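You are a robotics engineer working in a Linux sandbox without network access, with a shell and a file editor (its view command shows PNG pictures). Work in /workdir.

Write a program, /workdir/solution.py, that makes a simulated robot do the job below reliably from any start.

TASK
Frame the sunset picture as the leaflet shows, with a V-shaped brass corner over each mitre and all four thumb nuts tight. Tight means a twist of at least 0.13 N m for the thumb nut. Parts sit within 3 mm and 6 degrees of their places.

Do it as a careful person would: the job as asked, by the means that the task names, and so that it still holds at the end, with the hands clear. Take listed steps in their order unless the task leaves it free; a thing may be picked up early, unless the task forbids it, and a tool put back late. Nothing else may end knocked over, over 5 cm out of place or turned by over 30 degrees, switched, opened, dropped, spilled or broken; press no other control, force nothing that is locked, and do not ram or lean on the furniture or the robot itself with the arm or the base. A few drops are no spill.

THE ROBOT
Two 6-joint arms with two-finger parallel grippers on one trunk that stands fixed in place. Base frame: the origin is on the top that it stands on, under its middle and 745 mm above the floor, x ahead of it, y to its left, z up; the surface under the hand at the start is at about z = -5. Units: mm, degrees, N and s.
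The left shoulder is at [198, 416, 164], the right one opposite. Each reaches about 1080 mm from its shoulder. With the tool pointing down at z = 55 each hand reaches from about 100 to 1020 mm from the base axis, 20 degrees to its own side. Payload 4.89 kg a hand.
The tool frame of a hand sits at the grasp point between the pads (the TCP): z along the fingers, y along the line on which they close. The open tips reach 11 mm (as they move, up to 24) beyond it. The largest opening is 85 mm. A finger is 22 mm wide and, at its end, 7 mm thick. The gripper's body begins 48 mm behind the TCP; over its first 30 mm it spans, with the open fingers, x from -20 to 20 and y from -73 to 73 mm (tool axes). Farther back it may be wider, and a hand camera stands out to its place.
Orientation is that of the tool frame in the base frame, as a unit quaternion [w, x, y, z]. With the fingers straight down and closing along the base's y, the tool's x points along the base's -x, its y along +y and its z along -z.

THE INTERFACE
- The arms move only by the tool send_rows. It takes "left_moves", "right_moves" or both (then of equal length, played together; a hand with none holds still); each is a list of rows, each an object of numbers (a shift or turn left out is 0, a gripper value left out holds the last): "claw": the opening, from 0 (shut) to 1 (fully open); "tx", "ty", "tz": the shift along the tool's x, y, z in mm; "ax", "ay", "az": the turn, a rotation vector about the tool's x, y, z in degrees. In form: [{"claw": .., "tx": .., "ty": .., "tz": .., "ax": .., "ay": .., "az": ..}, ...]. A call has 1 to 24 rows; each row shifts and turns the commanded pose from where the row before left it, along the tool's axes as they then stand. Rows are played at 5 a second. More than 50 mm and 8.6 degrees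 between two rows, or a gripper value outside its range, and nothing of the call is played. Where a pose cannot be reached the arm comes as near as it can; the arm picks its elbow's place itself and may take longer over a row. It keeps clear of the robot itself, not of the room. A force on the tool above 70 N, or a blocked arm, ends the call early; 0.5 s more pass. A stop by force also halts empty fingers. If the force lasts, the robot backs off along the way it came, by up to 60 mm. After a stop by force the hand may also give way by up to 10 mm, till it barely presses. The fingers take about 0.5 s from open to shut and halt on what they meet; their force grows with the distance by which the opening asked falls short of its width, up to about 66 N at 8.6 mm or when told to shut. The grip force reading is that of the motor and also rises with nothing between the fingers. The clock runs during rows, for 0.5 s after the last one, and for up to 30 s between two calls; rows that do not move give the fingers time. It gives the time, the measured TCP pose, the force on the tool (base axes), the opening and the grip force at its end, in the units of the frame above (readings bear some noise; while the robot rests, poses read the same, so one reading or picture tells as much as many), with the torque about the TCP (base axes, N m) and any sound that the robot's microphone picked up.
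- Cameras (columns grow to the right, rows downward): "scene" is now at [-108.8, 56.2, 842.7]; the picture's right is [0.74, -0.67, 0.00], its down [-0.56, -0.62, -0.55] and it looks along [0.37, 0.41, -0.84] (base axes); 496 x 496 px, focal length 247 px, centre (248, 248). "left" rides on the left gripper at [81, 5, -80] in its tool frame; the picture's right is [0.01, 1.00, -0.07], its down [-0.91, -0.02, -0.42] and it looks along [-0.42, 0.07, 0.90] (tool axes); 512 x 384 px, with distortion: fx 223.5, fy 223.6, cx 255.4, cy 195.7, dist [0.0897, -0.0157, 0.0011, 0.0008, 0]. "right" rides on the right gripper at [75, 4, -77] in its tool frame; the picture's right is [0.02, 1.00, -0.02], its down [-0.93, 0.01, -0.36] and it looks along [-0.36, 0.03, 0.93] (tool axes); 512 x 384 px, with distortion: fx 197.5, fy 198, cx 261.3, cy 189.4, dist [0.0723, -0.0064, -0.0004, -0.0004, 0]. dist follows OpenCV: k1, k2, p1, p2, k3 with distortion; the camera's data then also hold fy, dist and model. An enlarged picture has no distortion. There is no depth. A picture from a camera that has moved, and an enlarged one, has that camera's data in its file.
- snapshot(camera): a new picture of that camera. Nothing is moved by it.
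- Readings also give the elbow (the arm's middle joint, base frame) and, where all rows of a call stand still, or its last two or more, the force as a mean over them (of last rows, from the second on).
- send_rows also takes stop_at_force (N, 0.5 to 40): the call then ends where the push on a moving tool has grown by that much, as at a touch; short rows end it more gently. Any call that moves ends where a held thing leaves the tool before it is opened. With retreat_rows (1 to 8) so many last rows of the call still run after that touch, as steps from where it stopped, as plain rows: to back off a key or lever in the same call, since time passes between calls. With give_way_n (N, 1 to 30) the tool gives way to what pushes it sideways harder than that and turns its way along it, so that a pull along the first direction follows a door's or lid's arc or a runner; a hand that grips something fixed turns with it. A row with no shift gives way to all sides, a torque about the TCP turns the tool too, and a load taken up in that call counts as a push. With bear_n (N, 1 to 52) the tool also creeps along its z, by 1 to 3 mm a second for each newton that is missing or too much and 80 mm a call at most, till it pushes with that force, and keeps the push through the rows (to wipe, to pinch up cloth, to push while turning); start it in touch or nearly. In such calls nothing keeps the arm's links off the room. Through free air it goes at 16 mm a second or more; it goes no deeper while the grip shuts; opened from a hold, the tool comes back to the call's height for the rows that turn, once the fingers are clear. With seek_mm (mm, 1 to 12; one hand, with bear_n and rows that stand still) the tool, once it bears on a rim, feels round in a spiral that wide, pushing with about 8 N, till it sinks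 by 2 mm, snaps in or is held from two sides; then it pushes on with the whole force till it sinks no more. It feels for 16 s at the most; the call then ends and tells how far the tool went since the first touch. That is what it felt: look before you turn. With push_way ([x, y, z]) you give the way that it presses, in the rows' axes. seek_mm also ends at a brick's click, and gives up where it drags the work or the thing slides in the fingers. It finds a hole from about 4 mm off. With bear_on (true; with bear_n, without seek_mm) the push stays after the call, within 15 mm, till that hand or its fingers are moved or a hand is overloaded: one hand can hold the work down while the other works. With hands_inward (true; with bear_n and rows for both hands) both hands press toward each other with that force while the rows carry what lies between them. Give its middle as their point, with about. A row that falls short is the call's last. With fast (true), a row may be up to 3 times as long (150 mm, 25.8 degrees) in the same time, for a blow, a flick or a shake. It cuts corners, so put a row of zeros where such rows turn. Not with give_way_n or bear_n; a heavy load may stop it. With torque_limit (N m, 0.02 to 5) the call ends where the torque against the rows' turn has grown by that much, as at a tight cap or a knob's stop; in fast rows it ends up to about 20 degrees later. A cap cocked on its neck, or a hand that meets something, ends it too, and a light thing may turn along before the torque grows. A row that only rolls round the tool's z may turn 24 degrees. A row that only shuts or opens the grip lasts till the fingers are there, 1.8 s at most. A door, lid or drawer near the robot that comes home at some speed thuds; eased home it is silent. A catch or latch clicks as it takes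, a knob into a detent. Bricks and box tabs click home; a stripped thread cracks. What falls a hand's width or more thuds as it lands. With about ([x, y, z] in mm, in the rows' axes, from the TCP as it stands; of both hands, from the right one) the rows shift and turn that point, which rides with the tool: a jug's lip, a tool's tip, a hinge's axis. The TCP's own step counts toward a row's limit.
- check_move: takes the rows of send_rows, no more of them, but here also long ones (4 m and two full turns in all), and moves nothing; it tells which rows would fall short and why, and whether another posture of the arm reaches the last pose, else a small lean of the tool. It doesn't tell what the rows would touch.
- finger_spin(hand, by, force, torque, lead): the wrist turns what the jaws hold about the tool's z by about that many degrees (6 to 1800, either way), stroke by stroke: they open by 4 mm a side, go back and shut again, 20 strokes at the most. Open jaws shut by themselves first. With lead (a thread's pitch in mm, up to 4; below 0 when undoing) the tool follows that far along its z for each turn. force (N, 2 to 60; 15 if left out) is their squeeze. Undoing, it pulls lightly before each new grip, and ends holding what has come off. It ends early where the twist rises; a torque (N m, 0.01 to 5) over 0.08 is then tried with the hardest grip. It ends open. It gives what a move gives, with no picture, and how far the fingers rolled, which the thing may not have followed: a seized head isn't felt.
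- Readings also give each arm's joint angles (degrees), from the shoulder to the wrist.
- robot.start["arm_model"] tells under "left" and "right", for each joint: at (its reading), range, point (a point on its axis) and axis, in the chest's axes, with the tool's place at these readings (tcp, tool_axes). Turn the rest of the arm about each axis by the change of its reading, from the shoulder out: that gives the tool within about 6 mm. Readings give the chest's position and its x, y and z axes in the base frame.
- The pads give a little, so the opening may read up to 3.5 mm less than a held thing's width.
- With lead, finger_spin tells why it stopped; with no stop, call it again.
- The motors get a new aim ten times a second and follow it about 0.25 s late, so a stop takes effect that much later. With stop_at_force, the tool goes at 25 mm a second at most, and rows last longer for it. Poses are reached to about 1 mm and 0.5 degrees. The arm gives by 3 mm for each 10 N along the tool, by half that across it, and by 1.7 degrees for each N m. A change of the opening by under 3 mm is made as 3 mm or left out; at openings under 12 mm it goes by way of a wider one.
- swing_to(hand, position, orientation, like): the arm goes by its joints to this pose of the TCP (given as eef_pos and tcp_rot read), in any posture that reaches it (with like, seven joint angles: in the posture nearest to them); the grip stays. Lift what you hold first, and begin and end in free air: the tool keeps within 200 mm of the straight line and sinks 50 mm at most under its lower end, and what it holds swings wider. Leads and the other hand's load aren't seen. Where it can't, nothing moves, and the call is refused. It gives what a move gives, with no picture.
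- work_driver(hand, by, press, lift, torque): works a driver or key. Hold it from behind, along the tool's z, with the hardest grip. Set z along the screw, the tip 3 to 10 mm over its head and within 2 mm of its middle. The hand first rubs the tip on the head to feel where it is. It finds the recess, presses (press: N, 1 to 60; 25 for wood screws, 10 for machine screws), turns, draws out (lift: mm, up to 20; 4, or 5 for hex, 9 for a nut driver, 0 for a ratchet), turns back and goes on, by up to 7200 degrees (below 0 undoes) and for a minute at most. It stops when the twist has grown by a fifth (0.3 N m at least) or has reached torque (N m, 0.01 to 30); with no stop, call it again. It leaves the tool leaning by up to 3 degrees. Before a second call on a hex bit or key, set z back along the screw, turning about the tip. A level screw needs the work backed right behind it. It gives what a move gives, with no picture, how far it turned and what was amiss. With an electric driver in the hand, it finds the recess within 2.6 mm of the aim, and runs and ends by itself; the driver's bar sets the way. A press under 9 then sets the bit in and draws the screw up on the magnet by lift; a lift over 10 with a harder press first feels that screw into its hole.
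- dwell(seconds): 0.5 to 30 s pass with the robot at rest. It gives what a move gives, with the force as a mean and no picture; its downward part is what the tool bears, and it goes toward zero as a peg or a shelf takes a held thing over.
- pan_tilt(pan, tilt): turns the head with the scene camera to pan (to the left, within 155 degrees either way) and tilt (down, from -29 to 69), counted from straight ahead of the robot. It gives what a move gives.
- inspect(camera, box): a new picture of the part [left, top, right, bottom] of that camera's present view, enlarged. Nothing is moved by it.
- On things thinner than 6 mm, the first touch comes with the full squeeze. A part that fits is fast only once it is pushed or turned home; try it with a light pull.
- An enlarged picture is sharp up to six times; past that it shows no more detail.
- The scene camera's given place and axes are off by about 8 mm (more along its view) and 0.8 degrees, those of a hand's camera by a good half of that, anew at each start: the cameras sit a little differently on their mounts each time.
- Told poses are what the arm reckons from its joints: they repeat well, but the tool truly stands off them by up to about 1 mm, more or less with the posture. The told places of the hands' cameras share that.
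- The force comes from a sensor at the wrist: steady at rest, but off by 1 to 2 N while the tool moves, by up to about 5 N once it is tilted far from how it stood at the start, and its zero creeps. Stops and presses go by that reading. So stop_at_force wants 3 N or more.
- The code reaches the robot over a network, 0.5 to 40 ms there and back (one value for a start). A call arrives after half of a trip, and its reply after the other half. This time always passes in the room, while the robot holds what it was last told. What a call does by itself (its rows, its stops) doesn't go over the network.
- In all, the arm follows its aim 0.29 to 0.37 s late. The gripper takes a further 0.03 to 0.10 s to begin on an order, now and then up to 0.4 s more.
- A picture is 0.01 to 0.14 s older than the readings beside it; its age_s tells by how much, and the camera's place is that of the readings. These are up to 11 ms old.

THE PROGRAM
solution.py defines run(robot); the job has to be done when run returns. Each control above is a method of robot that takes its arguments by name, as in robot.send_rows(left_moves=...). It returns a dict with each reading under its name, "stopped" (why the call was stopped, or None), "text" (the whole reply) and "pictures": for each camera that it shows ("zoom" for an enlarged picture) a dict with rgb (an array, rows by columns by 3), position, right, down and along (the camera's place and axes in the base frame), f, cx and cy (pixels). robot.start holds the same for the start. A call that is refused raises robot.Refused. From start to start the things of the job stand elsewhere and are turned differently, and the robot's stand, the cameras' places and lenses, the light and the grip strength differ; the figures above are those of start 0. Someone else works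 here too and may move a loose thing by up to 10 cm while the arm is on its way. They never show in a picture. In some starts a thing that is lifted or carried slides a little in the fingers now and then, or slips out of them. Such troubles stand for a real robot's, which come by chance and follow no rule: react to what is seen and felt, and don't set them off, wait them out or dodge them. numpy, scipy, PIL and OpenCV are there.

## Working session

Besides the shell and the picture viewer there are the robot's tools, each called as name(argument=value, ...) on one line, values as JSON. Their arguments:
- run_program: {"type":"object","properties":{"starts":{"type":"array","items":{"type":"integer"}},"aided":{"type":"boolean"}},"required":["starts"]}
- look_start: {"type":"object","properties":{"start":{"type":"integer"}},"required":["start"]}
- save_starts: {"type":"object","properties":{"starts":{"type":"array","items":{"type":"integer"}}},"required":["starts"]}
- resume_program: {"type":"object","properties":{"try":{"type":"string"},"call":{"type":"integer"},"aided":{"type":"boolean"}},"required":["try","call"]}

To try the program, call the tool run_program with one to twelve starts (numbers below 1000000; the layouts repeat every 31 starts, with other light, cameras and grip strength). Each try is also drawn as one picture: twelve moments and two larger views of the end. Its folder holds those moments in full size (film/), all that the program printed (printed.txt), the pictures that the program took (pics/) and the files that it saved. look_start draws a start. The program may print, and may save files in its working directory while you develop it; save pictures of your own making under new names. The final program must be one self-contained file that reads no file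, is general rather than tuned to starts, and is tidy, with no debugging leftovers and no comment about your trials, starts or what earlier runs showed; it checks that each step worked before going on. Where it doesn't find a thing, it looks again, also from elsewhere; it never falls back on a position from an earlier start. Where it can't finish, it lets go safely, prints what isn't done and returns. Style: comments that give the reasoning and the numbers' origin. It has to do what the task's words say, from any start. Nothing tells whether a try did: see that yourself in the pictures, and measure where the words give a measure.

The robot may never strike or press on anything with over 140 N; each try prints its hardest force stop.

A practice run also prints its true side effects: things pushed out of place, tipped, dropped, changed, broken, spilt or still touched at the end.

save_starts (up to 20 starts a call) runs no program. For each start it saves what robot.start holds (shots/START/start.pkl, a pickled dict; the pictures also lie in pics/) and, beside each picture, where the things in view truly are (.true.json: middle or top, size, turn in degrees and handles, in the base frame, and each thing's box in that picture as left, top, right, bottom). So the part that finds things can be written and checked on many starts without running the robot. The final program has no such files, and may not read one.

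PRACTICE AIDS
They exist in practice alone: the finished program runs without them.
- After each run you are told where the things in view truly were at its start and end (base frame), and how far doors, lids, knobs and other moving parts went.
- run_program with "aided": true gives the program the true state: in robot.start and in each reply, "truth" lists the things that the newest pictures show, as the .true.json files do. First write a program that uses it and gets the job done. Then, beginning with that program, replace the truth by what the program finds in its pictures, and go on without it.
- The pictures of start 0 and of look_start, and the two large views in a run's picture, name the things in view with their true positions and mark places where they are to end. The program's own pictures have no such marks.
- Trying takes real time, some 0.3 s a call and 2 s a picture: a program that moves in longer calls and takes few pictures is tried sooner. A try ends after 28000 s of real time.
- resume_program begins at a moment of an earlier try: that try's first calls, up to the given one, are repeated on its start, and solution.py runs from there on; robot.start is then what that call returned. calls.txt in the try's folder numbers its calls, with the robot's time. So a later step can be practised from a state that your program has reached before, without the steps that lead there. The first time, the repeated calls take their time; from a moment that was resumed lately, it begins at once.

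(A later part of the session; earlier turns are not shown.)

```bash
cd /workdir && cat src/e_cell.py
```

```text
# ---------------------------------------------------------------------------------------------------------------------
# The cell: what is known of the room, and moves through it. One arm works at a time while the other waits aside.

POLE = [((0, 0, z), 55) for z in (0, 40)] + [((-0.17 * z, 0, z), 40) for z in range(80, 880, 40)]  # the head's stand
PARKED = (330.0, 430.0)  # a waiting hand's distance from its base, and its height
CARRY = 68.0  # over the table; clears the finished frame, which is 53 mm high
RACK_ZONE = ((-340, 400, 0), (-90, 620, 175))  # from the leaflet's foot: kept clear of until the upright sheets are found
WAYS = [*itertools.product((CARRY, 130, 200, 300), ((0, 2000), (340, 2000)), (True, False)),
        *itertools.product((100, 200, 300, 400), ((340, 600), (340, 480), (300, 300)), (False,))]


class Cell:
    def __init__(self, robot):
        self.robot = robot
        self.readings = dict(robot.start)
        self.left, self.right = Arm(self, 'left'), Arm(self, 'right')
        self.working = self.left
        self.table = -5.0  # as told, until it is measured
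        self.scale = 1.0
        self.parts = []
        self.panel = None
        self.slot = None  # where the picture stood in the rack
        self.leaflet = None  # the pose of the middle of its foot, x toward the wall
        self.leaflet_half = 260.0  # half its width, with room for error until it is measured
        self.carry = 230.0  # the least height of a way; it clears the upright sheets until these are found
        self.surveys = 0
        self.attempt = 0  # at the present step; a new attempt looks from another side
        self.mistaken = []  # (kind, place) of what proved not to be there
        self.astray = set()  # the kinds of which a part has fallen or is missing: it may lie anywhere and anyhow
        self.spot = None  # the clear place on the mat to which such a part was last brought

    def call(self, name, **arguments):
        try:
            reply = getattr(self.robot, name)(**arguments)
        except self.robot.Refused as refusal:
            raise Trouble(f'{name} was refused: {refusal}') from refusal
        self.readings.update(reply)
        return reply

    @property
    def arms(self):
        """Those that can work, the one that is at work first."""
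        return [arm for arm in (self.working, self.other(self.working)) if arm.calibrated]

    def other(self, arm):
        return self.right if arm is self.left else self.left

    def loose(self, *kinds):
        return [part for part in self.parts if part.seat is None and part.kind in kinds]

    def seated(self, *kinds):
        return [part for part in self.parts if part.seat is not None and part.kind in kinds]

    def free_seats(self, kind):
        taken = [part.seat[:2, 3] for part in self.seated(kind)]
        return [turns for turns in seats_of(kind, self.scale)
                if not any(np.linalg.norm(turns[0][:2, 3] - place) < 20 for place in taken)]

    def set_panel(self, pose):
        self.panel.pose = pose
        for part in self.seated(*ORDER):
            part.pose = pose @ part.seat

    def forget(self, part, reason):
        self.parts.remove(part)
        self.mistaken.append((part.kind, part.pose[:2, 3]))
        return Trouble(f'the {part.kind} {reason}')

    # Clearance

    def leaflet_distance(self, points):
        x, y, z = np.moveaxis(apply(inverse(self.leaflet), points), -1, 0)
        slope = np.radians(LEAFLET_SLOPE)
        wedge = np.maximum.reduce([np.cos(slope) * z - np.sin(slope) * x, np.abs(y) - self.leaflet_half, z - 285])
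        return np.minimum(wedge, 185 - x)  # the wall is just behind its top

    def room_distance(self, points):
        """How far points are from the leaflet, the wall behind it, the head's stand and the sheets in the rack."""
        centres, radii = (np.array(column) for column in zip(*POLE))
        distance = np.min(np.linalg.norm(points[:, None] - centres, axis=2) - radii, axis=1)
        if self.leaflet is not None:
            distance = np.minimum(distance, self.leaflet_distance(points))
            if self.slot is None:
                distance = np.minimum(distance, box_distance(apply(inverse(self.leaflet), points), *RACK_ZONE))
        for part in self.loose('picture', 'pane'):  # thickened, so that no way passes through between two of its steps
            distance = np.minimum(distance, part.distance(points) - 15)
        return distance

    def room_clearance(self, arm, joints):
        """The rack may stand close to the base, which turns on the spot and so needs no margin."""
        return np.min((self.room_distance(arm.chain.spheres(joints)) - arm.chain.radii)[arm.chain.swings])

    def clearance(self, arm, joints, load=NOTHING, parked=False):
        """The least room that the arm, and what it holds, has to the room and to the other arm (once it is parked)."""
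        centres, radii, link = arm.chain.spheres(joints), arm.chain.radii, arm.chain.link
        other = self.other(arm)
        theirs = other.chain.spheres(other.parking if parked else other.joints)
        points = apply(arm.chain.forward(joints), np.r_[load, [[0, 0, 15]]])
        least = np.where(link < 5, 50, 0.7 * radii)  # check_move has the arms meet at these gaps; 50 is safe for all

        def gap(a, a_radii, b, b_radii):
            return np.min(np.linalg.norm(a[:, None] - b, axis=2) - np.reshape(a_radii, (-1, 1)) - b_radii)

        return min(self.room_clearance(arm, joints),
                   np.min((centres[:, 2] - radii)[(link > 0) & (link < 5)]) - self.table - 55,
                   max(gap(centres, radii + 50, theirs, other.chain.radii), gap(centres, radii + least, theirs, other.chain.radii) / 4),
                   gap(centres[link == 5], radii[link == 5], centres[link < 2], radii[link < 2]),
                   gap(points, 0, centres[link < 3], radii[link < 3]), gap(points, 0, theirs, other.chain.radii),
                   np.min(self.room_distance(points)) + 10)

    def ease(self, arm, poses, load=NOTHING):
        """How comfortable a run of poses is: its least clearance in mm or slack in thirds of a degree; 30 is plenty."""
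        joints, least = arm.chain.solve(poses[0]), 30.0
        for pose in poses:
            joints = None if joints is None else arm.chain.follow(pose, joints)
            if joints is None:
                return -99.0
            least = min(least, self.clearance(arm, joints, load, parked=True), 3 * arm.chain.slack(joints))
        return least

    # Ways

    def raised(self, arm, pose, height):
        """The pose, lifted if need be till the fingers and what they hold are this high over the table."""
        lowest = apply(pose, np.r_[arm.load, [[0, 0, 24]]])[:, 2].min()
        return shift(z=max(0, self.table + height - lowest)) @ pose

    def way(self, arm, goal, height, straight, radii):
        """Joint angles along a way: up to `height`, to within `radii` of the arm's base, across in a straight line or
        by the joints, and likewise down to the goal. None where the arm cannot follow."""
        chain = arm.chain
        tops = [self.raised(arm, pose, height) for pose in (arm.aim, goal)]
        spokes = [(pose[:3, 3] - chain.base)[:2] for pose in tops]
        ends = [shift(*unit(spoke) * np.clip(np.linalg.norm(spoke), *radii) - spoke) @ top for spoke, top in zip(spokes, tops)]
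        path = [chain.follow(arm.aim, arm.joints)]

        def extend(a, b):
            distance, angle = apart(a, b)
            count = int(max(distance / 40, angle / 8)) + 1
            for i in range(count if distance + angle > 0.5 else 0):
                if path[-1] is not None:
                    path.append(chain.follow(between(a, b, (i + 1) / count), path[-1]))

        extend(arm.aim, tops[0])
        extend(tops[0], ends[0])
        if straight:
            extend(*ends)
        else:
            first, last = path[-1], chain.solve(goal)
            last = chain.follow(ends[1], last)
            if first is None or last is None:
                return None
            poses = [chain.forward(first + share * (last - first)) for share in np.linspace(0, 1, 9)]
            length, angle = np.sum([apart(a, b) for a, b in zip(poses, poses[1:])], axis=0)
            count = int(max(length / 42, angle / 7.8)) + 1
            for share in np.arange(1, count + 1) / count:  # the joints' way may sag: keep it up
                joints = first + share * (last - first)
                path.append(chain.follow(self.raised(arm, chain.forward(joints), height), joints))
        extend(ends[1], tops[1])
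        extend(tops[1], goal)
        return None if any(joints is None or chain.slack(joints) < -3 for joints in path[1:]) else path

    def travel(self, arm, goal, opening=None):
        """Takes the lowest way to the goal that keeps 20 mm clear of everything, or as clear as its ends are."""
        last = arm.chain.solve(goal)
        if last is None:
            raise NoWay(f'the {arm.name} arm does not reach {goal[:3, 3].round()}')
        half = (arm.opening if opening is None else opening) / 2 + 7
        load = np.r_[arm.load, [[0, -half, 15], [0, half, 15]]]
        wanted = min(20, self.clearance(arm, arm.joints, load) - 2, self.clearance(arm, last, load) - 2)
        ways = []
        for height, radii, straight in WAYS:
            path = self.way(arm, goal, max(height, self.carry), straight, radii)
            if path is None:
                continue
            gap = min((self.clearance(arm, a + share * (b - a), load)
                       for a, b in zip(path, path[1:]) for share in (1 / 3, 2 / 3, 1)), default=wanted)
            if gap >= min(wanted, 3):
                ways.append((gap, [arm.chain.forward(joints) for joints in path[1:-1]] + [goal]))
            if gap >= wanted:
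                break
        if not ways:
            raise NoWay(f'the {arm.name} arm finds no clear way to {goal[:3, 3].round()}')
        poses = max(ways, key=lambda way: way[0])[1]
        if arm.held:  # start and stop gently with a part in the hand
            poses = [between(arm.aim, poses[0], 0.3), *poses[:-1], between(([arm.aim] + poses)[-2], goal, 0.7), goal]
        start = arm.aim
        try:
            arm.play(poses, opening)
        except Blocked:  # back off along the way, or every new way would start in the same touch
            reached = np.argmin([sum(apart(arm.pose, pose)) for pose in poses])
            arm.play([start, *poses][reached::-1][:3])
            raise
        if max(apart(arm.aim, goal)) > 1:
            arm.line(goal)
        distance, angle = apart(arm.pose, goal)
        if distance > 6 or angle > 3:
            raise Trouble(f'the {arm.name} arm ended {distance:.0f} mm and {angle:.0f} degrees off its aim')

    def draw_in(self, arm):
        """Back toward its base and up, without any swing: the one move that is safe before the room is known."""
        away = unit((arm.aim[:3, 3] - arm.chain.base)[:2])
        goal = lying(*(arm.chain.base[:2] + PARKED[0] * away), PARKED[1], yaw_of(arm.aim @ DOWN)) @ DOWN
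        arm.line(arm.chain.forward(np.r_[arm.joints[0], arm.chain.solve(goal)[1:]]), 45, opening=85)
        arm.parking = arm.joints

    def choose_parking(self):
        """An arm waits drawn in, and swung outward as far as the wall and the sheets in the rack let it: 120 degrees
        take even its shoulder, which sticks out sideways, out of the other arm's way."""
        for arm, side in ((self.left, 1), (self.right, -1)):
            def is_free(joints):
                centres, radii = arm.chain.spheres(joints), arm.chain.radii
                return np.min(self.leaflet_distance(centres) - radii) > 110 and self.room_clearance(arm, joints) > 20

            sweep = [arm.chain.solve(lying(*arm.chain.base[:2], PARKED[1], side * swing) @ shift(x=PARKED[0]) @ DOWN)
                     for swing in range(-20, 125, 5)]
            for arm.parking in itertools.takewhile(is_free, itertools.dropwhile(lambda joints: not is_free(joints), sweep)):
                pass

    def park(self, arm):
        if np.abs(arm.joints - arm.parking).max() > 3:
            self.travel(arm, arm.chain.forward(arm.parking), opening=85)

    def change_to(self, arm):
        self.park(self.other(arm))
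        self.working = arm

    def heading(self, arm, point):
        """The yaw at which the hand's camera is on the side of the arm's own base."""
        return np.degrees(np.arctan2(*(point - arm.chain.base)[1::-1]))

    # Pictures

    def arm_bodies(self, looking=None):
        """The arms, what they hold and the head's stand as small convex bodies, to mask them in pictures."""
        ball = unit(np.array([p for p in itertools.product((-1, 0, 1), repeat=3) if any(p)], float))[::2]
        spheres, grippers = POLE[:14], []
        for arm in (self.left, self.right):
            keep = arm.chain.link < (5 if arm is looking else 6)
            spheres += zip(arm.chain.spheres(arm.joints)[keep], arm.chain.radii[keep])
            grippers += gripper_bodies(arm.pose, arm.opening)
            if arm.held:
                grippers += Part(arm.held.kind, arm.pose @ inverse(arm.hold), self.scale).bodies()
        return [centre + 1.15 * radius * np.r_[ball, -ball] for centre, radius in spheres] + grippers

    def overview(self, point):
        """The head camera's picture toward a point."""
        self.call('pan_tilt', pan=round(np.degrees(np.arctan2(point[1], point[0] + 150))), tilt=55)
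        self.call('dwell', seconds=0.5)
        return Picture(self.call('snapshot', camera='scene')['pictures']['scene'], hidden=self.arm_bodies())

    def look(self, arm):
        arm.play([arm.aim])  # a picture is older than the readings, so the arm has to have stood a moment
        data = self.call('snapshot', camera=arm.name)['pictures'][arm.name]
        arm.note_mount(data)
        return Picture(data, arm.camera_error, gripper_bodies(arm.pose, arm.opening))

    def enlarge(self, arm, picture, points, margin):
        """An enlarged picture of where these points lie in one just taken, with a margin in mm round them."""
        points = np.reshape(points, (-1, 1, 3)) + box_corners((-margin, -margin, 0), (margin, margin, 0))
        pixels = np.clip(picture.project(points.reshape(-1, 3))[0], 0, picture.size - 1)
        low, high = pixels.min(0), pixels.max(0)
        half = np.clip(((high - low + 16) / picture.size).max(), 1 / 6, 1) * picture.size / 2  # sharp up to 6 times
        middle = np.clip((low + high) / 2, half, picture.size - half)
        box = np.r_[middle - half, middle + half].astype(int).tolist()
        return Picture(self.call('inspect', camera=arm.name, box=box)['pictures']['zoom'], arm.camera_error, picture.hidden)

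    def in_sight(self, arm, tool, point):
        """False if an arm would stand between the hand's camera and the point."""
        ray = np.linspace((tool @ arm.mount)[:3, 3], point, 20)[:, None]
        other = self.other(arm)
        return all((np.linalg.norm(ray - chain.spheres(joints), axis=2) > chain.radii)[:, chain.link < 4].all()
                   for chain, joints in ((arm.chain, arm.chain.solve(tool)), (other.chain, other.joints)))

    def view(self, arm, point, height, directions=None):
        """A list with one picture of a point, taken this high over it from the first of the directions (yaw, lean) that
        leaves the arm room; empty if none does. The point shows 10 degrees over the middle, since the fingers take up
        the picture's lower part. At a lean of 15 degrees it is straight below the camera."""
        if directions is None:
            yaw = self.heading(arm, point) + 70 * self.attempt
            directions = directions_of(yaw + np.array([0, 180, -90, 90, -45, 45]), (12, -5, 28, -22, 45))
        for room, (yaw, lean) in itertools.product((20, 4), directions):
            tool = turn('z', yaw) @ turn('y', lean) @ DOWN
            camera = tool @ arm.mount
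            sight = camera[:3, :3] @ [0, -0.174, 0.985]
            pose = shift(*(point - camera[:3, 3] + sight * height / sight[2])) @ tool
            if self.ease(arm, [pose], arm.load) > room and self.in_sight(arm, pose, point):
                try:
                    self.travel(arm, pose, opening=None if arm.held else 85)
                except NoWay:
                    continue
                picture = self.look(arm)
                picture.hidden = self.arm_bodies(arm)
                return [picture]
        return []


def directions_of(yaws, leans):
    return [(yaw, lean) for lean in leans for yaw in yaws]
```

```bash
cd /workdir && cat src/f_find.py src/g_survey.py
```

```text
# ---------------------------------------------------------------------------------------------------------------------
# Finding things. Pictures are laid on a level plane at the height of a thing's top, and its shape is slid over that.

def best_first(items):
    return sorted(items, key=lambda item: -item[0])


def sample(picture, image, points):
    """An image's values at points (a two-dimensional array of them), and where these are in view."""
    pixels, depth = picture.project(points)
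    seen = (pixels >= 0).all(-1) & (pixels <= picture.size - 1).all(-1) & (depth > 20)
    return picture.colours(pixels, image), seen & (picture.colours(pixels, picture.clear) > 0)


def ground_grid(frame, xs, ys):
    """Points of a grid in a frame's x-y plane: rows go along y, columns along x."""
    return apply(frame, np.stack([*np.meshgrid(xs, ys), np.zeros((len(ys), len(xs)))], -1))


class Map:
    """Per-picture images merged on a level grid. Near and steep views count most; what no picture shows is zero.

    With `around` (mm) each value is taken against its surroundings and kept within 1, so that faint shapes count too."""

    def __init__(self, pictures, images, frame, half, step, around=None):
        self.frame, self.step = frame, step
        self.xs, self.ys = (np.arange(-h, h + 0.1, step) for h in half)
        self.points = ground_grid(frame, self.xs, self.ys)
        total = weights = np.zeros(self.points.shape[:2])
        for picture, image in zip(pictures, images):
            values, seen = sample(picture, image, self.points)
            if around:
                mean, share = (cv2.GaussianBlur(np.float32(a), (0, 0), around / step) for a in (values * seen, seen))
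                values = np.clip(values - mean / np.maximum(share, 1e-3), -1, 1)
            ray = picture.place - self.points
            weight = seen * (1000 * ray[..., 2] / np.sum(ray * ray, -1)) ** 4
            total, weights = total + weight * values, weights + weight
        self.seen = weights > 0
        self.values = np.float32(total / np.maximum(weights, 1e-12))

    def at(self, points):
        cells = np.float32((apply(inverse(self.frame), points)[None, :, :2] - [self.xs[0], self.ys[0]]) / self.step)
        return cv2.remap(self.values, cells[..., 0], cells[..., 1], cv2.INTER_LINEAR)[0]

    def slide(self, plus, minus, yaws, least):
        """(score, pose) of the best places for a pattern: the mean under its `plus` less that under its `minus` points."""
        size = int(np.linalg.norm(np.r_[plus, minus][:, :2], axis=1).max() / self.step) + 2
        best, turns = np.full(self.values.shape, -np.inf, np.float32), np.zeros(self.values.shape)
        for yaw in yaws:
            kernel = np.zeros((2 * size + 1,) * 2, np.float32)
            for points, sign in ((plus, 1), (minus, -1)):
                columns, rows = (np.round(apply(turn('z', yaw), points)[:, :2] / self.step).astype(int) + size).T
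                np.add.at(kernel, (rows, columns), sign / max(len(points), 1))
            scores = cv2.filter2D(self.values, -1, kernel, borderType=cv2.BORDER_CONSTANT)
            turns[scores > best] = yaw
            best = np.maximum(best, scores)
        rows, columns = np.nonzero((best == maximum_filter(best, 1 + 2 * int(8 / self.step))) & (best > least))
        return best_first((float(best[row, column]), self.frame @ lying(self.xs[column], self.ys[row], 0, turns[row, column]))
                          for row, column in zip(rows, columns))


def best_supported(pictures, outline, poses):
    """(support, pose) for the one of these poses at which the pictures' edges run best along an outline; 1 is perfect.

    The edges are grouped by the way they face, and the weakest group counts extra: a rail's short ends then tell as much
    as its long sides do, and the end of a bar does not pass for a nut."""
    points = np.array([apply(pose, outline.points) for pose in poses])
    ahead = np.array([apply(pose, outline.points + outline.along) for pose in poses])
    total = weights = np.zeros(points.shape[:2])
    for picture in pictures:
        grain, seen = sample(picture, picture.grain, points)
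        step = picture.project(ahead)[0] - picture.project(points)[0]
        (x, y), weight = np.moveaxis(unit(step), -1, 0), seen * np.sum(step * step, -1)
        total, weights = total + weight * (grain[..., 0] * (y * y - x * x) - 2 * grain[..., 1] * x * y), weights + weight
    support = total / (weights + 0.005)
    facing = [outline.outward @ way > 0.7 for way in np.r_[np.eye(3), -np.eye(3)]]
    groups = [support[:, group].mean(1) for group in facing if group.any()]
    marks = (2 * np.mean(groups, 0) + np.min(groups, 0)) / 3
    return max(marks.max(), 0), poses[marks.argmax()]


def climb(pictures, outline, pose, steps, count):
    """(support, pose) after searching along each of these steps (shifts and turns) in turn, `count` times either way."""
    for step in steps:
        support, pose = best_supported(pictures, outline, [pose @ motion(k * step) for k in range(-count, count + 1)])
    return support, pose


# The leaflet tells where the wall is and which way the kit is laid out.

def leaflet_places(cell, pictures):
    """(mark, pose) of what may be the leaflet: its foot is a step from mat to white paper, with drawings behind it."""
    lights = [cv2.blur(np.log(picture.rgb.min(2) + 10), (2, 2)) for picture in pictures]  # white is bright in all colours
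    along = np.arange(-190, 191, 5.0)
    foot = np.c_[0 * along, along, 0 * along]
    beyond = np.r_[foot[:12] - [0, 100, 0], foot[-12:] + [0, 100, 0]]  # the mat's own edge would go on there
    places = []
    for picture, light in zip(pictures, lights):
        ground = Map([picture], [light], shift(650, 250, cell.table), (450, 900), 5)
        seen = cv2.erode(np.uint8(ground.seen), np.ones((5, 5)))
        ground.values = seen * np.clip((np.roll(ground.values, -1, 1) - np.roll(ground.values, 1, 1)) / 0.2, -1, 1)
        places += ground.slide(foot, np.r_[beyond, foot - [25, 0, 0]], np.arange(-50, 51, 2.0), 0.25)[:12]
    # The bottom row shows the finished frame twice, dark on white, 104 mm to either side of the middle.
    board = ground_grid(np.eye(4), np.arange(-27.5, 85, 5.0), np.arange(-300, 301, 5.0))
    up, aside = board[..., 0], board[..., 1]
    board = np.where(up[..., None] > 0, apply(turn('y', -LEAFLET_SLOPE), board), board)
    drawn = (np.abs(np.abs(aside) - 104) < 45) & (np.abs(up - 45) < 28)
    pattern = np.where(up < 0, 0.5, 1.0 - drawn)
    marks = []
    for _, pose in places:
        samples = [sample(picture, light, apply(pose, board)) for picture, light in zip(pictures, lights)]
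        for slip in range(-18, 19, 2):
            within, expected = np.roll(np.abs(aside) < 195, slip, 0), np.roll(pattern, slip, 0)
            agreement = area = 0
            for values, seen in samples:
                a, b = values[seen & within], expected[seen & within]
                if len(a) > 300 and b.std() > 0.2:
                    agreement += len(a) * np.mean((a - a.mean()) * (b - b.mean())) / (a.std() + 0.05) / b.std()
                    area += len(a)
            marks.append((agreement / max(area, within.sum()), pose @ shift(y=5.0 * slip)))
    return best_first(marks)


def fit_leaflet(pictures, pose):
    """The pose refined by the foot and the two sloping sides, half the width, and the share of the edges that show."""
    sides = polygon([(250, -210), (0, -210), (0, 210), (250, 210)], spacing=5)  # from outside: the print has edges too
    sides = sides[sides.points[:, 0] < 249].moved(turn('y', -LEAFLET_SLOPE))

    def outline_at(numbers):
        return sides.scaled(numbers[3]).moved(pose @ lying(*numbers[:2], 0, numbers[2]))

    numbers, share = fit_edges(pictures, outline_at, [0, 0, 0, 1], [15, 30, 3, 0.05], (40, 25, 14, 8, 4), tolerance=4)
    return pose @ lying(*numbers[:2], 0, numbers[2]), 210 * numbers[3], share


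# The parts are told by their colour against the mat's, because the white balance differs from picture to picture.

# A tone is lightness, warmth (red against blue) and green (against both), as logarithms. For each material: the ranges
# measured on it, widened, and the weights of the three by which it stands out from what it lies on.
TONES = {'board': (((-1.2, 0.5), (0.15, 0.9), (-0.14, 0.14)), (0, 14, 0)),
         'pine': (((-1.2, 0.6), (0.15, 1.5), (-0.14, 0.4)), (0, 14, 0)),
         'walnut': (((-1.3, 0.25), (0.1, 0.7), (-0.14, 0.02)), (0, 20, -20)),
         'brass': (((-1.2, 1.5), (0.5, 2.5), (0.09, 0.8)), (0, 0, 80)),
         'black': (((-1.6, -0.12), (-0.1, 0.2), (-0.08, 0.08)), (-16, 0, 0)),
         'cream': (((0.1, 1.0), (0.1, 0.4), (-0.05, 0.1)), (14, 0, 0))}
GLARE = ((0.4, 2.0), (0.0, 2.5), (0.0, 0.8))  # brass turns white where it mirrors a lamp
MAT = ((-0.5, 0.3), (-0.15, 0.1), (-0.05, 0.05))
KIT = (-230.0, 60.0, 380.0, 680.0)  # the area that is searched, from the leaflet's foot: its middle and half sizes
# For each kind: its material, half the width of its face, the turns to try, and the height of its origin. Those that are
# easier to tell come first.
LOOKS = {'panel': ('board', 14, np.arange(0, 180, 3.0), PANEL[2]), 'rack': ('pine', 10, np.arange(0, 180, 4.0), 0),
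         'mount': ('cream', 12, np.arange(0, 180, 3.0), 11), 'spacer': ('black', 6, np.arange(0, 180, 3.0), 11),
         'long rail': ('walnut', 13, np.arange(0, 360, 4.0), 0), 'short rail': ('walnut', 13, np.arange(0, 360, 4.0), 0),
         'corner': ('brass', 8, np.arange(0, 360, 8.0), 12), 'nut': ('brass', 7, np.arange(0, 180, 20.0), 0)}


def tones_of(cell, picture):
    """Each pixel's tone less the mat's. The mat is the bluest of what lies before the leaflet and is not dark."""
    light = np.log(picture.rgb + 6)
    tones = np.dstack([light.mean(2), light[..., 0] - light[..., 2], light[..., 1] - (light[..., 0] + light[..., 2]) / 2])
    values, seen = sample(picture, tones, ground_grid(cell.leaflet, np.arange(-420, -20, 6.0), np.arange(-450, 600, 6.0)))
    values = values[seen] if seen.sum() > 100 else tones.reshape(-1, 3)
    values = values[values[:, 0] >= np.percentile(values[:, 0], 70) - 0.6]
    return tones - np.median(values[values[:, 1] <= np.percentile(values[:, 1], 30)], axis=0)


def likeness(tones, ranges):
    """From 1 where a pixel's tone is within the ranges to 0 where it is well outside of them."""
    low, high = np.transpose(ranges)
    return np.float32(np.clip(1 - np.max(np.maximum(low - tones, tones - high) / [0.2, 0.1, 0.04], axis=2), 0, 1))


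def brassiness(tones):
    return np.maximum(likeness(tones, TONES['brass'][0]), likeness(tones, GLARE))


def search_area(cell, height, near):
    if near is None:
        frame, half = cell.leaflet @ shift(*KIT[:2]), KIT[2:]
    else:
        frame, half = shift(*near[:2]), (280, 280)  # a part's own size and the 100 mm that someone may move it by
    frame[2, 3] = cell.table + height
    return frame, half


def candidates(cell, pictures, kind, near=None):
    """(mark, pose) of the places whose shape, colour and edges fit this kind of part; the mark goes up to 1. A part that
    is astray may lie on the mat, on a rest or the panel, on the sheets, or on the pins or a rail."""
    material, width, yaws, under = LOOKS[kind]
    ranges, weights = TONES[material]
    tones = [tones_of(cell, picture) for picture in pictures]
    marked = [np.float32(tone @ weights) for tone in tones]
    alike = [likeness(tone, ranges) for tone in tones]
    if material == 'brass':
        marked = [mark + 12 * np.maximum(tone[..., 0] - GLARE[0][0], 0) for mark, tone in zip(marked, tones)]
        alike = [brassiness(tone) for tone in tones]
    looks, rough = [(shape_of(kind)[0], under)], []
    if kind in cell.astray:
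        looks = itertools.product([shape_of(kind)[0], *fallen_outlines(kind)], (0, 12, 26, 38))
    for outline, under in looks:
        outline = outline.scaled(cell.scale)
        outline, edges = outline[outline.wall[:, 2] <= 0], outline[outline.wall[:, 2] < 0]
        top = edges.points[0, 2]
        frame, half = search_area(cell, under * cell.scale + top, near)
        shapes, colours = Map(pictures, marked, frame, half, 2, around=8), Map(pictures, alike, frame, half, 2)
        inner = np.concatenate([edges.points - depth * edges.outward for depth in (3, 6)])
        outer = np.concatenate([edges.points + out * edges.outward for out in (3, 6)])
        face = edges.points - width * edges.outward
        places = [(score / 2 * colours.at(apply(pose, face)).mean(), pose @ shift(z=-top), outline[::2])
                  for score, pose in shapes.slide(inner, outer, yaws, 0.4)[:300] if cell.leaflet_distance(pose[:3, 3]) > 0]
        rough += best_first(places)[:40]
    steps = np.diag([2, 1, 1, 1.5, 1.5, 0.7])[[4, 3, 5, 1, 0, 2, 4, 3, 1, 0] if kind in BAR else [5, 1, 0]]  # these may tip
    found = []
    for score, pose, outline in rough:
        support, pose = climb(pictures, outline, pose, steps, 4)
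        found.append((score * support * trust(cell, kind, pose), pose))
    return best_first(found)


def trust(cell, kind, pose):
    """Halved each time that a closer look did not bear this place out."""
    return 0.5 ** sum(name == kind and np.linalg.norm(place - pose[:2, 3]) < 20 for name, place in cell.mistaken)


def detect(cell, pictures, kind, near=None):
    """(mark, part) of the loose parts of this kind that the pictures show, the likeliest first. Two things cannot lie in
    one place, so a rail counts as long or as short, whichever fits it better; only a stray part may lie on another."""
    rivals = RAIL_HALF if kind in RAIL_HALF else [kind]
    known, most = [cell.panel, *cell.loose(*itertools.takewhile(lambda name: name not in rivals, LOOKS))], 0.2
    if kind in cell.astray:
        known = [other for other in known + cell.seated(*LOOKS) if LOOKS[other.kind][0] == LOOKS[kind][0]]
        most = 0.5
    found = []
    for mark, pose, name in best_first((*each, name) for name in rivals for each in candidates(cell, pictures, name, near)):
        if mark < 0.06:
            break
        part = Part(name, pose, cell.scale)
        face = apply(pose, part.outline.points - 5 * part.outline.outward)
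        if all(np.mean(other.distance(face, axes=2) < 2) < most for other in known):
            known.append(part)
            found += [(mark, part)] * (name == kind)
            log('   seen', name, P(pose), mark) if len(found) < 6 and name == kind else None
    return found


def picture_candidates(cell, pictures, near=None):
    """(mark, pose) of what may be the upright picture: a block of wood as long as the rack, with a sheet's edges above.

    The sheet hides a different part of the rack in each picture, so these are searched one by one."""
    s = cell.scale
    frame, half = search_area(cell, RACK[2] * s, near)

    def strip(xs, ys):
        return np.array([(side * x, y, 0) for x in xs for y in ys for side in (-1, 1)]) * s

    wood = strip(range(2, 46, 4), (-4, 0, 4))
    bare = np.r_[strip(range(56, 80, 4), (-4, 0, 4)), strip(range(2, 46, 8), (-30,))]
    blocks = []
    for picture in pictures:
        warm = np.float32(np.clip(tones_of(cell, picture)[..., 1] / 0.3 - 0.5, 0, 1))
        blocks += Map([picture], [warm], frame, half, 3).slide(wood, bare, range(0, 360, 5), 0.5)[:50]
    outline = polygon(rectangle(*SHEET), THICKNESS['picture'] / 2, spacing=8).scaled(s)
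    outline = outline[outline.points[:, 1] > (25 - SHEET[1]) * s]
    upright = shift(z=(SLOT_FLOOR - RACK[2] + SHEET[1]) * s) @ turn('x', 90)
    slots = [lying(x, y, 0, yaw) @ upright for x in range(-16, 17, 8) for y in range(-10, 65, 4) for yaw in (-3, 0, 3)]
    found = []
    for score, block in blocks:
        if cell.leaflet_distance(block[:3, 3]) > 20:
            pose = best_supported(pictures, outline, [block @ slot for slot in slots])[1]
            support, pose = climb(pictures, outline, pose, np.diag([5, 0, 0.3, 0, 0.2, 0])[::2], 9)  # it may stand off the middle
            local = inverse(cell.leaflet) @ pose  # the panel's edge, or a bar of the mount's rest, can look much the same
            likely = box_distance(local[:3, 3], *RACK_ZONE) < 0 and abs(local[0, 0]) > 0.9
            found.append((score * support * trust(cell, 'picture', pose) * (1 if likely else 0.5), pose))
    return best_first(found)


# ---------------------------------------------------------------------------------------------------------------------
# Looking round, and measuring the panel and the hand cameras against each other

def find_leaflet(cell):
    """Finds the leaflet roughly, from high up and close to the left arm's base, where nothing can be in the way."""
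    arm = cell.left
    for each in (cell.left, cell.right):
        cell.draw_in(each)
    pictures = [Picture(cell.call('snapshot', camera='scene')['pictures']['scene'], hidden=cell.arm_bodies())]
    for azimuth in np.array([20, -35]) - 10 * cell.attempt:
        cell.travel(arm, lying(*arm.chain.base[:2], PARKED[1], azimuth) @ shift(x=PARKED[0]) @ turn('y', -15) @ DOWN)
        pictures.append(cell.look(arm))
        pictures[-1].hidden = cell.arm_bodies(arm)
    places = leaflet_places(cell, pictures)
    log('leaflet', places[0][0], P(places[0][1]))
    if not places or places[0][0] < 0.3:  # look-alikes reach 0.27
        raise Trouble('the leaflet is not in sight')
    cell.leaflet = places[0][1]
    cell.choose_parking()


def survey(cell):
    """Pictures of the whole mat from a row of places 420 mm up. Each survey takes another row, to see behind things."""
    arm, yaw = cell.left, yaw_of(cell.leaflet)
    cell.change_to(arm)
    x, aside = ((-230, 0), (-370, 90), (-200, -70))[cell.surveys % 3]
    cell.surveys += 1
    pictures = []
    for y in range(-380, 600, 235):
        point = apply(cell.leaflet, [x, y + aside, 0])
        heading = cell.heading(arm, point)  # the picture's long side goes across the mat; far places are seen at a slant
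        pictures += cell.view(arm, point, 420, directions_of((yaw + 90, yaw - 90), (10, -8))
                              + directions_of((heading, heading + 180, yaw + 90, yaw - 90), (0, -12, 25, -25, -35)))
    return pictures + [cell.overview(point)]


def get_ready(cell):
    """Finds leaflet and panel, calibrates the left camera, and notes where the parts are."""
    if cell.leaflet is None:
        find_leaflet(cell)
    pictures = survey(cell)
    for _, pose in leaflet_places(cell, pictures)[:1]:
        pose, half, share = fit_leaflet(pictures, pose)
        log('leaflet', P(pose), half, share)
        if share > 0.6:
            cell.leaflet, cell.leaflet_half = pose, half + 5
    panels = []
    for cell.scale in (0.94, 1.0, 1.06):  # kits differ in size by some percent
        panels += [(mark, Part('panel', pose, cell.scale)) for mark, pose in candidates(cell, pictures, 'panel')[:1]]
    if not panels or best_first(panels)[0][0] < 0.15:
        raise Trouble('the back panel is not in sight')
    cell.panel = best_first(panels)[0][1]
    cell.scale = cell.panel.scale
    calibrate(cell, cell.left)
    for picture in pictures[:-1]:  # the last one is the head's
        picture.pose = picture.told @ motion(cell.left.camera_error)
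    take_stock(cell, pictures)


def call_in_right(cell):
    """The right camera is measured now, while the panel is still bare. If that hand can't get there, it isn't used."""
    if np.linalg.norm((cell.panel.pose[:3, 3] - cell.right.chain.base)[:2]) < 880 and cell.attempt < 3:
        if cell.attempt:
            cell.change_to(cell.left)
            find_panel_again(cell, cell.left)
        cell.change_to(cell.right)
        calibrate(cell, cell.right)


def take_stock(cell, pictures):
    """Replaces what was known of the loose parts by what these pictures show."""
    cell.parts = cell.seated(*ORDER) + cell.loose('pane')
    if not cell.seated('picture'):
        found = picture_candidates(cell, pictures)
        if not found:
            raise Trouble('the picture is not in sight')
        log('   seen picture', P(found[0][1]), found[0][0])
        note_picture(cell, found[0][1])
    cell.carry = CARRY
    for kind in LOOKS:
        if kind in ORDER and cell.free_seats(kind):
            cell.parts += [part for _, part in detect(cell, pictures, kind)[:len(cell.free_seats(kind))]]


def note_picture(cell, pose):
    """The pane hardly shows. Until the rack has been seen whole, the arms reckon with one on either side."""
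    cell.parts = [part for part in cell.parts if part.kind not in ('picture', 'pane')]
    cell.parts += [Part(kind, pose @ shift(z=side * SLOT_GAP * cell.scale), cell.scale)
                   for kind, side in (('picture', 0), ('pane', -1), ('pane', 1))]
    cell.slot = pose[:3, 3]
    cell.choose_parking()


def frame_outline(cell):
    """The edges that show where the panel is, in its frame: its own, and those of the parts that cover them."""
    outline = cell.panel.outline
    for sheet in [part for part in cell.seated('picture', *BAR) if part.done][-1:]:  # it has play, so it counts for less
        outline += sheet.outline[::2]
    for rail in cell.seated(*RAIL_HALF):
        outline = outline[apply(inverse(rail.seat), outline.points)[:, 1] < -RAIL_IN * cell.scale - 8]
    for rail in cell.seated(*RAIL_HALF):  # without their mitres; the sheets keep them at the outer end of their play
        edges = rail.outline
        outline += edges[(np.abs(edges.outward[:, 1]) > 0.99) | (edges.wall[:, 2] == 0)].moved(rail.seat @ shift(y=0.4))
    for corner in cell.seated('corner'):  # seen at a slant, it hides the rails' edges beside it too
        outline = outline[corner.distance(apply(cell.panel.pose, outline.points), axes=2) > 11]
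        outline += corner.outline.moved(corner.seat)
    return outline


def calibrate(cell, arm):
    """Finds how the hand's camera truly sits, together with the panel's pose and, the first time, its height and scale.

    Turned views fix the camera's place across the tool, leaning ones its place along it, near and far ones the scale."""
    centre, carry, pictures = cell.panel.pose[:3, 3], cell.carry, []
    for yaw, lean, height in ((0, 8, 400), (-90, 10, 190), (0, 12, 190), (0, -15, 220), (0, 35, 220), (90, 35, 220),
                              (90, -15, 220), (90, 10, 190), (170, 10, 200)):
        yaws = cell.heading(arm, centre) + yaw + np.array([0, -20, 20, 180])
        pictures += cell.view(arm, centre, height, directions_of(yaws, (lean, lean / 2)))
        if pictures:
            cell.carry = CARRY  # from the first view on, the hand stays over the panel
    cell.carry = carry
    if len(pictures) < 4:
        raise Trouble(f'the {arm.name} arm reaches too few views of the panel')
    first = not cell.other(arm).calibrated
    nominal, guess = cell.panel.nominal, cell.panel.pose

    def outline_at(numbers):
        return nominal.scaled(numbers[10], numbers[11]).moved(guess @ lying(*numbers[6:10]))

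    spread = [5, 5, 5, 0.5, 0.5, 0.5, 8, 8, 6 if first else 0.3, 3, 0.03 if first else 1e-4, 0.05]
    numbers, share = fit_edges(pictures, outline_at, [0] * 10 + [cell.scale, 0], spread, (16, 10, 6, 4, 2, 1.2, 1),
                               camera_at=lambda picture, numbers: picture.told @ motion(numbers[:6]))
    log('calibration', arm.name, len(pictures), numbers, share)
    if share < 0.7:
        raise Trouble(f'the {arm.name} camera could not be measured against the panel')
    arm.camera_error, arm.calibrated = numbers[:6], True
    if first:
        cell.scale = cell.panel.scale = numbers[10]
        cell.set_panel(guess @ lying(*numbers[6:10]))
        cell.table = cell.leaflet[2, 3] = cell.panel.pose[2, 3] - PANEL[2] * cell.scale


def measure_panel(cell, pictures, guess, reaches, least=0.62):
    """Fits the frame's edges; True if enough of them fit. A panel that has slid along two sides still fits by half."""
    nuts = [body for nut in cell.seated('nut') for body in Part('nut', guess @ nut.seat, cell.scale).bodies()]
    pose, share = fit_pose(pictures, frame_outline(cell), guess, reaches[0] * np.array([0.7, 0.7, 1e-4, 1e-4, 1e-4, 0.3]),
                           reaches, hidden=nuts, tolerance=0.7 * reaches[-1])
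    log('panel', six_of(inverse(cell.panel.pose) @ pose)[[0, 1, 5]], share)
    if share > least:
        cell.set_panel(pose)
    return share > least


def find_panel_again(cell, arm):
    old, outline = cell.panel.pose, frame_outline(cell)[::3]
    pictures, found = cell.view(arm, old[:3, 3], 330), []
    for pose in [old] + [pose for _, pose in candidates(cell, pictures, 'panel', old[:3, 3])[:4]]:
        pose = pose @ turn('z', 180 * (apart(old, pose)[1] > 90))
        found.append(climb(pictures, outline, pose, np.diag([2, 2, 0, 0, 0, 0.7])[[5, 0, 1, 5, 0, 1]], 12))
    if not measure_panel(cell, pictures, best_first(found)[0][1], (6, 3, 2)):
        raise Trouble('the back panel is not where it was')
    return pictures
```

```bash
cd /workdir && cat src/h_sheets.py
```

```text
# ---------------------------------------------------------------------------------------------------------------------
# Taking up, pressing home and letting go

def take_up(cell, arm, part, width):
    """Shuts the fingers on a part and lifts it. The pads give by up to 3.5 mm; empty fingers shut to under 1 mm."""
    def holds():
        return max(1.2, width - 3.5) < arm.opening < width + 2.5

    arm.grip(0)
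    log('grip', part.kind, arm.opening, width)
    if not holds():
        raise Trouble(f'the fingers missed the {part.kind}')
    arm.held, arm.hold, arm.source = part, inverse(part.pose) @ arm.aim, part.pose
    cell.parts.remove(part)
    arm.rise(40)
    if not holds():
        raise Trouble(f'the {part.kind} slipped from the fingers')


def ease_home(arm, height, force):
    """Wiggles in growing circles until the tool gets under this height."""
    for radius in (0.4, 1.2, 2.2, 3.2):
        arm.wiggle(radius, force)
        log('wiggle', radius, arm.pose[2, 3] - height + 1.8, arm.force)
        if arm.pose[2, 3] < height:
            break


def note_seated(cell, part, seat):
    part.seat, part.pose = seat, cell.panel.pose @ seat
    cell.parts.append(part)


def fingertips(cell, places, yaws=(0, 90, 180, 270)):
    """An arm, and its shut tool's poses with the tips' lowest edge at these places; no poses if they are out of reach.
    The tool takes the nearest of the turns that leaves the arm room, and leans from or toward the base if need be."""
    for lean, arm in itertools.product((0, 15, -15, 30, -30), cell.arms):
        heading = turn('z', cell.heading(arm, places[0][:3, 3]))
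        tilt, runs = heading @ turn('y', lean) @ inverse(heading), []
        for yaw in yaws:
            tool = tilt @ lying(0, 0, tip_reach(0), yaw_of(places[0]) + yaw) @ DOWN
            runs.append([shift(*place[:3, 3] + [0, 0, np.abs(tool[2, :2]) @ TIPS]) @ tool for place in places])
        for tools in sorted(runs, key=lambda tools: apart(tools[0], arm.aim)[1]):
            if cell.ease(arm, [*tools, shift(z=50) @ tools[0]]) > 3:
                cell.change_to(arm)
                return arm, tools
    return cell.working, []


def feel(cell, place, depth=6.0):
    """How much higher than this place the shut fingers touch something; not a number if it is out of reach."""
    arm, tools = fingertips(cell, [place])
    if not tools:
        return np.nan
    cell.travel(arm, shift(z=38) @ tools[0], opening=0)
    arm.lower(shift(z=-depth) @ tools[0], force=3)
    height = arm.pose[2, 3] - tools[0][2, 3]
    log('touch', height, round(tilt_of(tools[0])))
    arm.rise(40)
    return height


def nudge(cell, part, side):
    """Pushes a sheet that rides on the pins of one side (0: its +y side) in, up to where its edge belongs."""
    edge = part.pose @ turn('z', 90 * side) @ shift(0, SHEET[1 - side % 2] * part.scale + TIPS[0], 1.5)
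    for run_up in (70, 45, 20):
        arm, tools = fingertips(cell, [edge @ shift(y=run_up), edge], (90, 270))
        if tools:
            cell.travel(arm, shift(z=50) @ tools[0], opening=0)
            if arm.lower(tools[0], force=3):
                arm.line(shift(z=2) @ arm.aim)
            arm.lower(shift(z=arm.aim[2, 3] - tools[1][2, 3]) @ tools[1], force=5)
            arm.line(shift(*3 * edge[:3, 1]) @ arm.aim)
            arm.rise(50)
            find_panel_again(cell, arm)
            return


def check_sheet(cell, part, places):
    """Feels that a sheet lies flat between the pins. If it doesn't, it is pushed in from one side after the other."""
    for side in (0, 1, 3, 2, 0, 1, 3, 2):
        heights = np.array([feel(cell, part.pose @ shift(*place, THICKNESS[part.kind] * part.scale)) for place in places])
        if all(heights < -2):
            raise cell.forget(part, 'is not on the panel')
        part.done = not any(np.abs(heights) > 2)
        if part.done:
            return
        nudge(cell, part, side)
    if part.kind in BAR:  # unlike picture and pane, these can be taken up again
        part.seat = None
        cell.astray.add(part.kind)
    raise Trouble(f'the {part.kind} does not lie flat')


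def let_go(cell, arm):
    """Puts what the hand still holds back where it was taken, or else straight down, and lifts the hand clear.
    What has slipped out is noted as lying under the hand, to be looked for from there."""
    arm.play([arm.aim] * 2)
    part = arm.held
    if part and arm.reading('grip_force') > 5 and arm.opening > 1.2:
        try:
            cell.travel(arm, shift(z=42) @ arm.source @ arm.hold)
        except NoWay:
            print('There is no way back, so the part is set down here.')
        arm.lower(cell.raised(arm, shift(z=-500) @ arm.aim, -3))
    elif part:
        cell.astray.add(part.kind)
    if part:
        centre = apply(arm.pose, arm.load.mean(0))
        arm.held, part.pose = None, arm.source
        if part.kind not in ('picture', 'pane'):
            part.pose = shift(*(centre - part.centre)[:2]) @ part.pose
        elif cell.panel.distance(centre, axes=2) < 0:  # it has fallen on the pins, and may yet be pushed into place
            part.seat = seats_of(part.kind, part.scale)[0][0]
            part.pose = cell.panel.pose @ part.seat
        cell.parts.insert(0, part)
    if arm.lowered:
        arm.grip(min(85, arm.opening + 10))
        arm.rise(50)


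# ---------------------------------------------------------------------------------------------------------------------
# Picture and pane. They stand upright and can only be held by their top edge, but the gripper is too thick to lay them
# flat. So the foot is set down against the far pins, and the sheet is let down leaning on the lower finger.

SLANT = 55.0  # degrees from the level; the wrist then stays well over the table
BITE = 18.0  # of the fingers over the top edge
OVERHANG = 58.0  # of the sheet's end toward the camera, which stands 75 to 81 out and so sees the foot's corner


def edge_grip(part, end, overhang=OVERHANG):
    """The tool's pose on a sheet's top (+y) edge, near its +x or -x end."""
    a, b = np.array(SHEET) * part.scale
    thickness = THICKNESS[part.kind] * part.scale
    return (shift(end * (a - overhang), b - BITE + tip_reach(thickness), thickness / 2)
            @ turn('x', 90) @ turn('z', 90 - 90 * end))


def turned_over(part):
    return part.pose @ shift(z=THICKNESS[part.kind] * part.scale) @ turn('y', 180)


def tipped(part, place, angle, gap):
    """A sheet's pose when it is tipped up about its -y edge, that edge being `gap` short of its place."""
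    b = SHEET[1] * part.scale
    return place @ shift(y=gap - b) @ turn('x', angle) @ shift(y=b)


def look_at_picture(cell, arm):
    """Finds the picture anew from either side, and which side is printed: the back is of one plain tone."""
    if not cell.loose('picture'):
        take_stock(cell, survey(cell))
    part = cell.loose('picture')[0]
    top, yaw, pictures = apply(part.pose, [0, SHEET[1], 0]), yaw_of(part.pose), []
    for side in (-1, 1):
        yaws = sorted(yaw + np.array([0, 180]), key=lambda each: -np.cos(np.radians(each - yaw_of(arm.aim @ DOWN))))
        pictures += cell.view(arm, top + side * 85 * part.pose[:3, 2], 210,
                              directions_of([*yaws, yaw + 90 * side, yaw - 90 * side], (10, -10, 30, -30)))
    found = picture_candidates(cell, pictures, top)
    if not found or found[0][0] < 0.3 * trust(cell, 'picture', found[0][1]):
        raise cell.forget(part, 'is not where it seemed to be')
    log('picture', P(found[0][1]), found[0][0])
    note_picture(cell, found[0][1])
    part, printed, wood = cell.loose('picture')[0], 0, 0
    inside = ground_grid(part.pose, np.arange(-70, 71, 5.0), np.arange(-45, 46, 5.0))
    rack_top = part.pose @ shift(y=(RACK[2] - SLOT_FLOOR - SHEET[1]) * cell.scale) @ turn('x', 90)
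    for picture in pictures:
        tones, aside = tones_of(cell, picture), apply(inverse(part.pose), picture.place)[2]
        values, seen = sample(picture, tones, inside)
        if seen.any():  # the warmth scatters by 0.25 or more over the sunset, by under 0.05 over the back
            printed += aside * seen.mean() * (values[seen, 1].std() - 0.13)
        beside = ground_grid(rack_top, np.arange(-35, 36, 5.0), np.sign(aside) * np.arange(29, 56, 2.0))
        values, seen = sample(picture, likeness(tones, TONES['pine'][0]), beside)
        wood += np.sign(aside) * np.mean(seen * (values - 0.4))  # the rack goes on only toward its second slot
    log('printed', printed, 'wood', wood)
    if abs(wood) > 0.3:
        cell.parts.remove(cell.loose('pane')[int(wood < 0)])
    if printed < 0:
        part.pose = turned_over(part)
    return part


def look_at_pane(cell):
    """The pane is found by the rack, which shows through it: it stands in the slot in which the picture did not."""
    s = cell.scale
    pictures = cell.view(cell.left, np.r_[cell.slot[:2], cell.table], 360)
    found = [(mark, pose) for mark, pose in candidates(cell, pictures, 'rack', cell.slot)
             if np.linalg.norm(pose[:2, 3] - cell.slot[:2]) < 90]
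    if not found or found[0][0] < 0.08:
        raise Trouble('the rack is not in sight')
    log('rack', P(found[0][1]), found[0][0])
    slots = [found[0][1] @ shift(0, (side * SLOT_GAP + THICKNESS['pane']) / 2 * s, (SLOT_FLOOR + SHEET[1]) * s) @ turn('x', 90)
             for side in (-1, 1)]
    part = Part('pane', max(slots, key=lambda pose: np.linalg.norm(pose[:3, 3] - cell.slot)), s)
    cell.parts = [other for other in cell.parts if other.kind != 'pane'] + [part]
    cell.choose_parking()
    return part


def tipping_way(part, place, bar):
    """A carried sheet's poses from upright to its slant. Upright, its foot is over the near or the far bar of the mount,
    or over the bare panel there, so that it shows against a plain ground."""
    first = (SHEET[1] + bar * (SHEET[1] - BAR['mount'] / 2) + THICKNESS[part.kind] / 2) * part.scale
    return [shift(z=45) @ tipped(part, place, angle, gap) for angle, gap in np.linspace((90, first), (SLANT, 28), 7)]


def plan_sheet(cell, arm, part):
    """The side of the sheet that goes up, the end at which to hold it, the tool's lean toward that end (which keeps the
    shoulder off a rack close by, or brings a far one within reach), the way round in which to lay it, and over which bar."""
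    plans = []
    sides = [part.pose] + [turned_over(part)] * (part.kind == 'pane')
    for pose, end, lean, seat, bar in itertools.product(sides, (1, -1), (0, 15, 25), seats_of(part.kind, part.scale)[0], (-1, 1)):
        grip, place = edge_grip(part, end) @ turn('y', -lean), cell.panel.pose @ seat
        laying = [each @ grip for each in (*tipping_way(part, place, bar)[::2], tipped(part, place, SLANT, 3))]
        laying.append(shift(*(apply(place, [0, SHEET[1] * part.scale, 0]) - apply(laying[-1], [0, 0, 24]))) @ laying[-1])
        laying = [shift(*-35 * end * place[:3, 0]) @ laying[0], *laying, laying[-1] @ shift(z=-50)]
        eases = cell.ease(arm, [shift(z=BITE + 25) @ pose @ grip]), cell.ease(arm, laying)
        if min(eases) > 0:
            plans.append((min(*eases, 15) + 0.01 * sum(eases) - lean / 3 - bar, pose, end, turn('y', -lean), seat, bar))
    log('plans', [(round(plan[0]), plan[2], round(tilt_of(plan[3])), plan[5]) for plan in best_first(plans)[:3]])
    if not plans:
        raise Trouble(f'the {part.kind} cannot be brought to the panel')
    return best_first(plans)[cell.attempt % len(plans)][1:]


def foot_depth(part):
    """From the TCP to the foot of a held sheet."""
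    return tip_reach(THICKNESS[part.kind]) - BITE + 2 * SHEET[1] * part.scale


def foot_corner(picture, tool, part):
    """How far from the tool's axis the held sheet's foot ends, or None if that doesn't show.

    The camera sees the sheet edge-on, as a wedge whose tip is this corner; the background there has to be plain."""
    xs, ys = OVERHANG + np.arange(-26, 22, 0.25), np.arange(-3, 3.1, 0.25)
    strips = cv2.blur(picture.colours(picture.project(ground_grid(tool @ shift(z=foot_depth(part)), xs, ys))[0]), (1, 9))[4:-4]
    DEBUG.append(strips)
    slope = 4 * np.linalg.norm(gaussian_filter1d(strips, 2, axis=1, order=1), axis=2).max(0)  # grey levels a mm
    peaks = np.flatnonzero((slope == maximum_filter(slope, 9)) & (slope > max(8, 0.4 * slope.max())))
    log('peaks', xs[peaks], slope[peaks], np.median(slope), slope.max())
    return xs[peaks[-1]] if len(peaks) else None


def let_down(arm, part, place):
    """Opens the fingers and lowers the leaning sheet on the lower one, which then draws out from under it."""
    length, thickness = 2 * SHEET[1] * part.scale, THICKNESS[part.kind] * part.scale
    opening = 38.0  # the upper finger then clears the sheet when it lies flat
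    way, normal = (apply(turn('x', angle), [0, 1, 0]) for angle in (SLANT, SLANT + 90))
    start = arm.aim

    def tool_at(angle, gap, bite):
        edge = apply(tipped(part, np.eye(4), angle, gap), [0, length / 2, 0])
        pose = inverse(place) @ start
        pose[1:3, 3] = (edge + (tip_reach(opening) - bite) * way + opening / 2 * normal)[1:]
        return place @ pose

    arm.held = None
    arm.play([start] * 3, opening)
    first = SLANT - np.degrees((opening - thickness) / 2 / length)
    # On the way down the finger pushes the foot up to the far pins; the near edge passes the pins' tips at 10 degrees.
    steps = [*np.linspace((first, thickness, BITE - 2), (22, thickness, 12), 7)[1:], (22, 0, 12), (22, -3, 12), (21, -3, 12),
             (18, -2, 11), (15, -1, 10), (13, 0, 9), (11, 0, 8), (9, 0, 7), (7, 0, 6)]
    arm.play([tool_at(*step) for step in steps])
    arm.lower(tool_at(2, 0, 5), force=3)
    arm.play([shift(*(out * place[:3, 1] + [0, 0, 1])) @ arm.aim for out in range(0, 11, 2)])
    arm.line(arm.aim @ shift(z=-50))


def stand_on_panel(cell, arm, part, end, lean, seat, bar):
    """Measures the panel and the held sheet, and sets that on its foot at a slant. False if the panel has been moved."""
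    s = part.scale
    cell.travel(arm, tipping_way(part, cell.panel.pose @ seat, bar)[0] @ shift(x=-35 * end) @ arm.hold)
    picture = cell.look(arm)
    if not measure_panel(cell, [picture], cell.panel.pose, (4, 2.5, 1.5)):
        return False
    corner = apply(arm.pose @ inverse(arm.hold), [end * SHEET[0] * s, -SHEET[1] * s, 0])
    overhang = foot_corner(cell.enlarge(arm, picture, corner, 25), arm.pose @ inverse(lean), part) or OVERHANG
    # The sheet was taken to within 1 mm. If its foot is farther out, its weight has swung it in the fingers.
    swing = max(0, overhang - OVERHANG - 1)
    arm.hold = edge_grip(part, end, overhang - swing) @ turn('y', -np.degrees(swing / foot_depth(part))) @ lean
    place = cell.panel.pose @ seat
    standing = tipped(part, place, SLANT, THICKNESS[part.kind] * s * np.sin(np.radians(SLANT)) + 1)
    arm.play([pose @ arm.hold for pose in tipping_way(part, place, bar)[1:]])
    arm.settle(standing @ shift(y=45) @ arm.hold)
    touched = arm.lower(standing @ shift(y=-6) @ arm.hold, force=3)
    short = (inverse(standing) @ arm.pose @ inverse(arm.hold))[1, 3]
    log('foot short', short)
    if not touched or short > BITE:  # it cannot have slid farther than that
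        arm.line(standing @ shift(y=45) @ arm.hold)
    return touched and short <= BITE


def lay_sheet(cell, kind):
    arm = cell.left  # the rack stands at the kit's left end
    if not cell.seated(kind):
        cell.change_to(arm)
        part = look_at_picture(cell, arm) if kind == 'picture' else look_at_pane(cell)
        part.pose, end, lean, seat, bar = plan_sheet(cell, arm, part)
        tool = part.pose @ edge_grip(part, end) @ lean
        cell.travel(arm, shift(z=BITE + 25) @ tool, opening=30)
        if arm.lower(tool, force=5, step=5):
            raise Trouble(f'the fingers met something over the {kind}')
        take_up(cell, arm, part, THICKNESS[kind] * part.scale)
        for _ in range(3):
            if stand_on_panel(cell, arm, part, end, lean, seat, bar):
                break
            find_panel_again(cell, arm)
        else:
            raise Trouble(f'the foot of the {kind} does not get to its place')
        let_down(arm, part, cell.panel.pose @ seat)
        note_seated(cell, part, seat)
    cell.choose_parking()
    check_sheet(cell, cell.seated(kind)[0], [(0, 30), (0, -30)])
```

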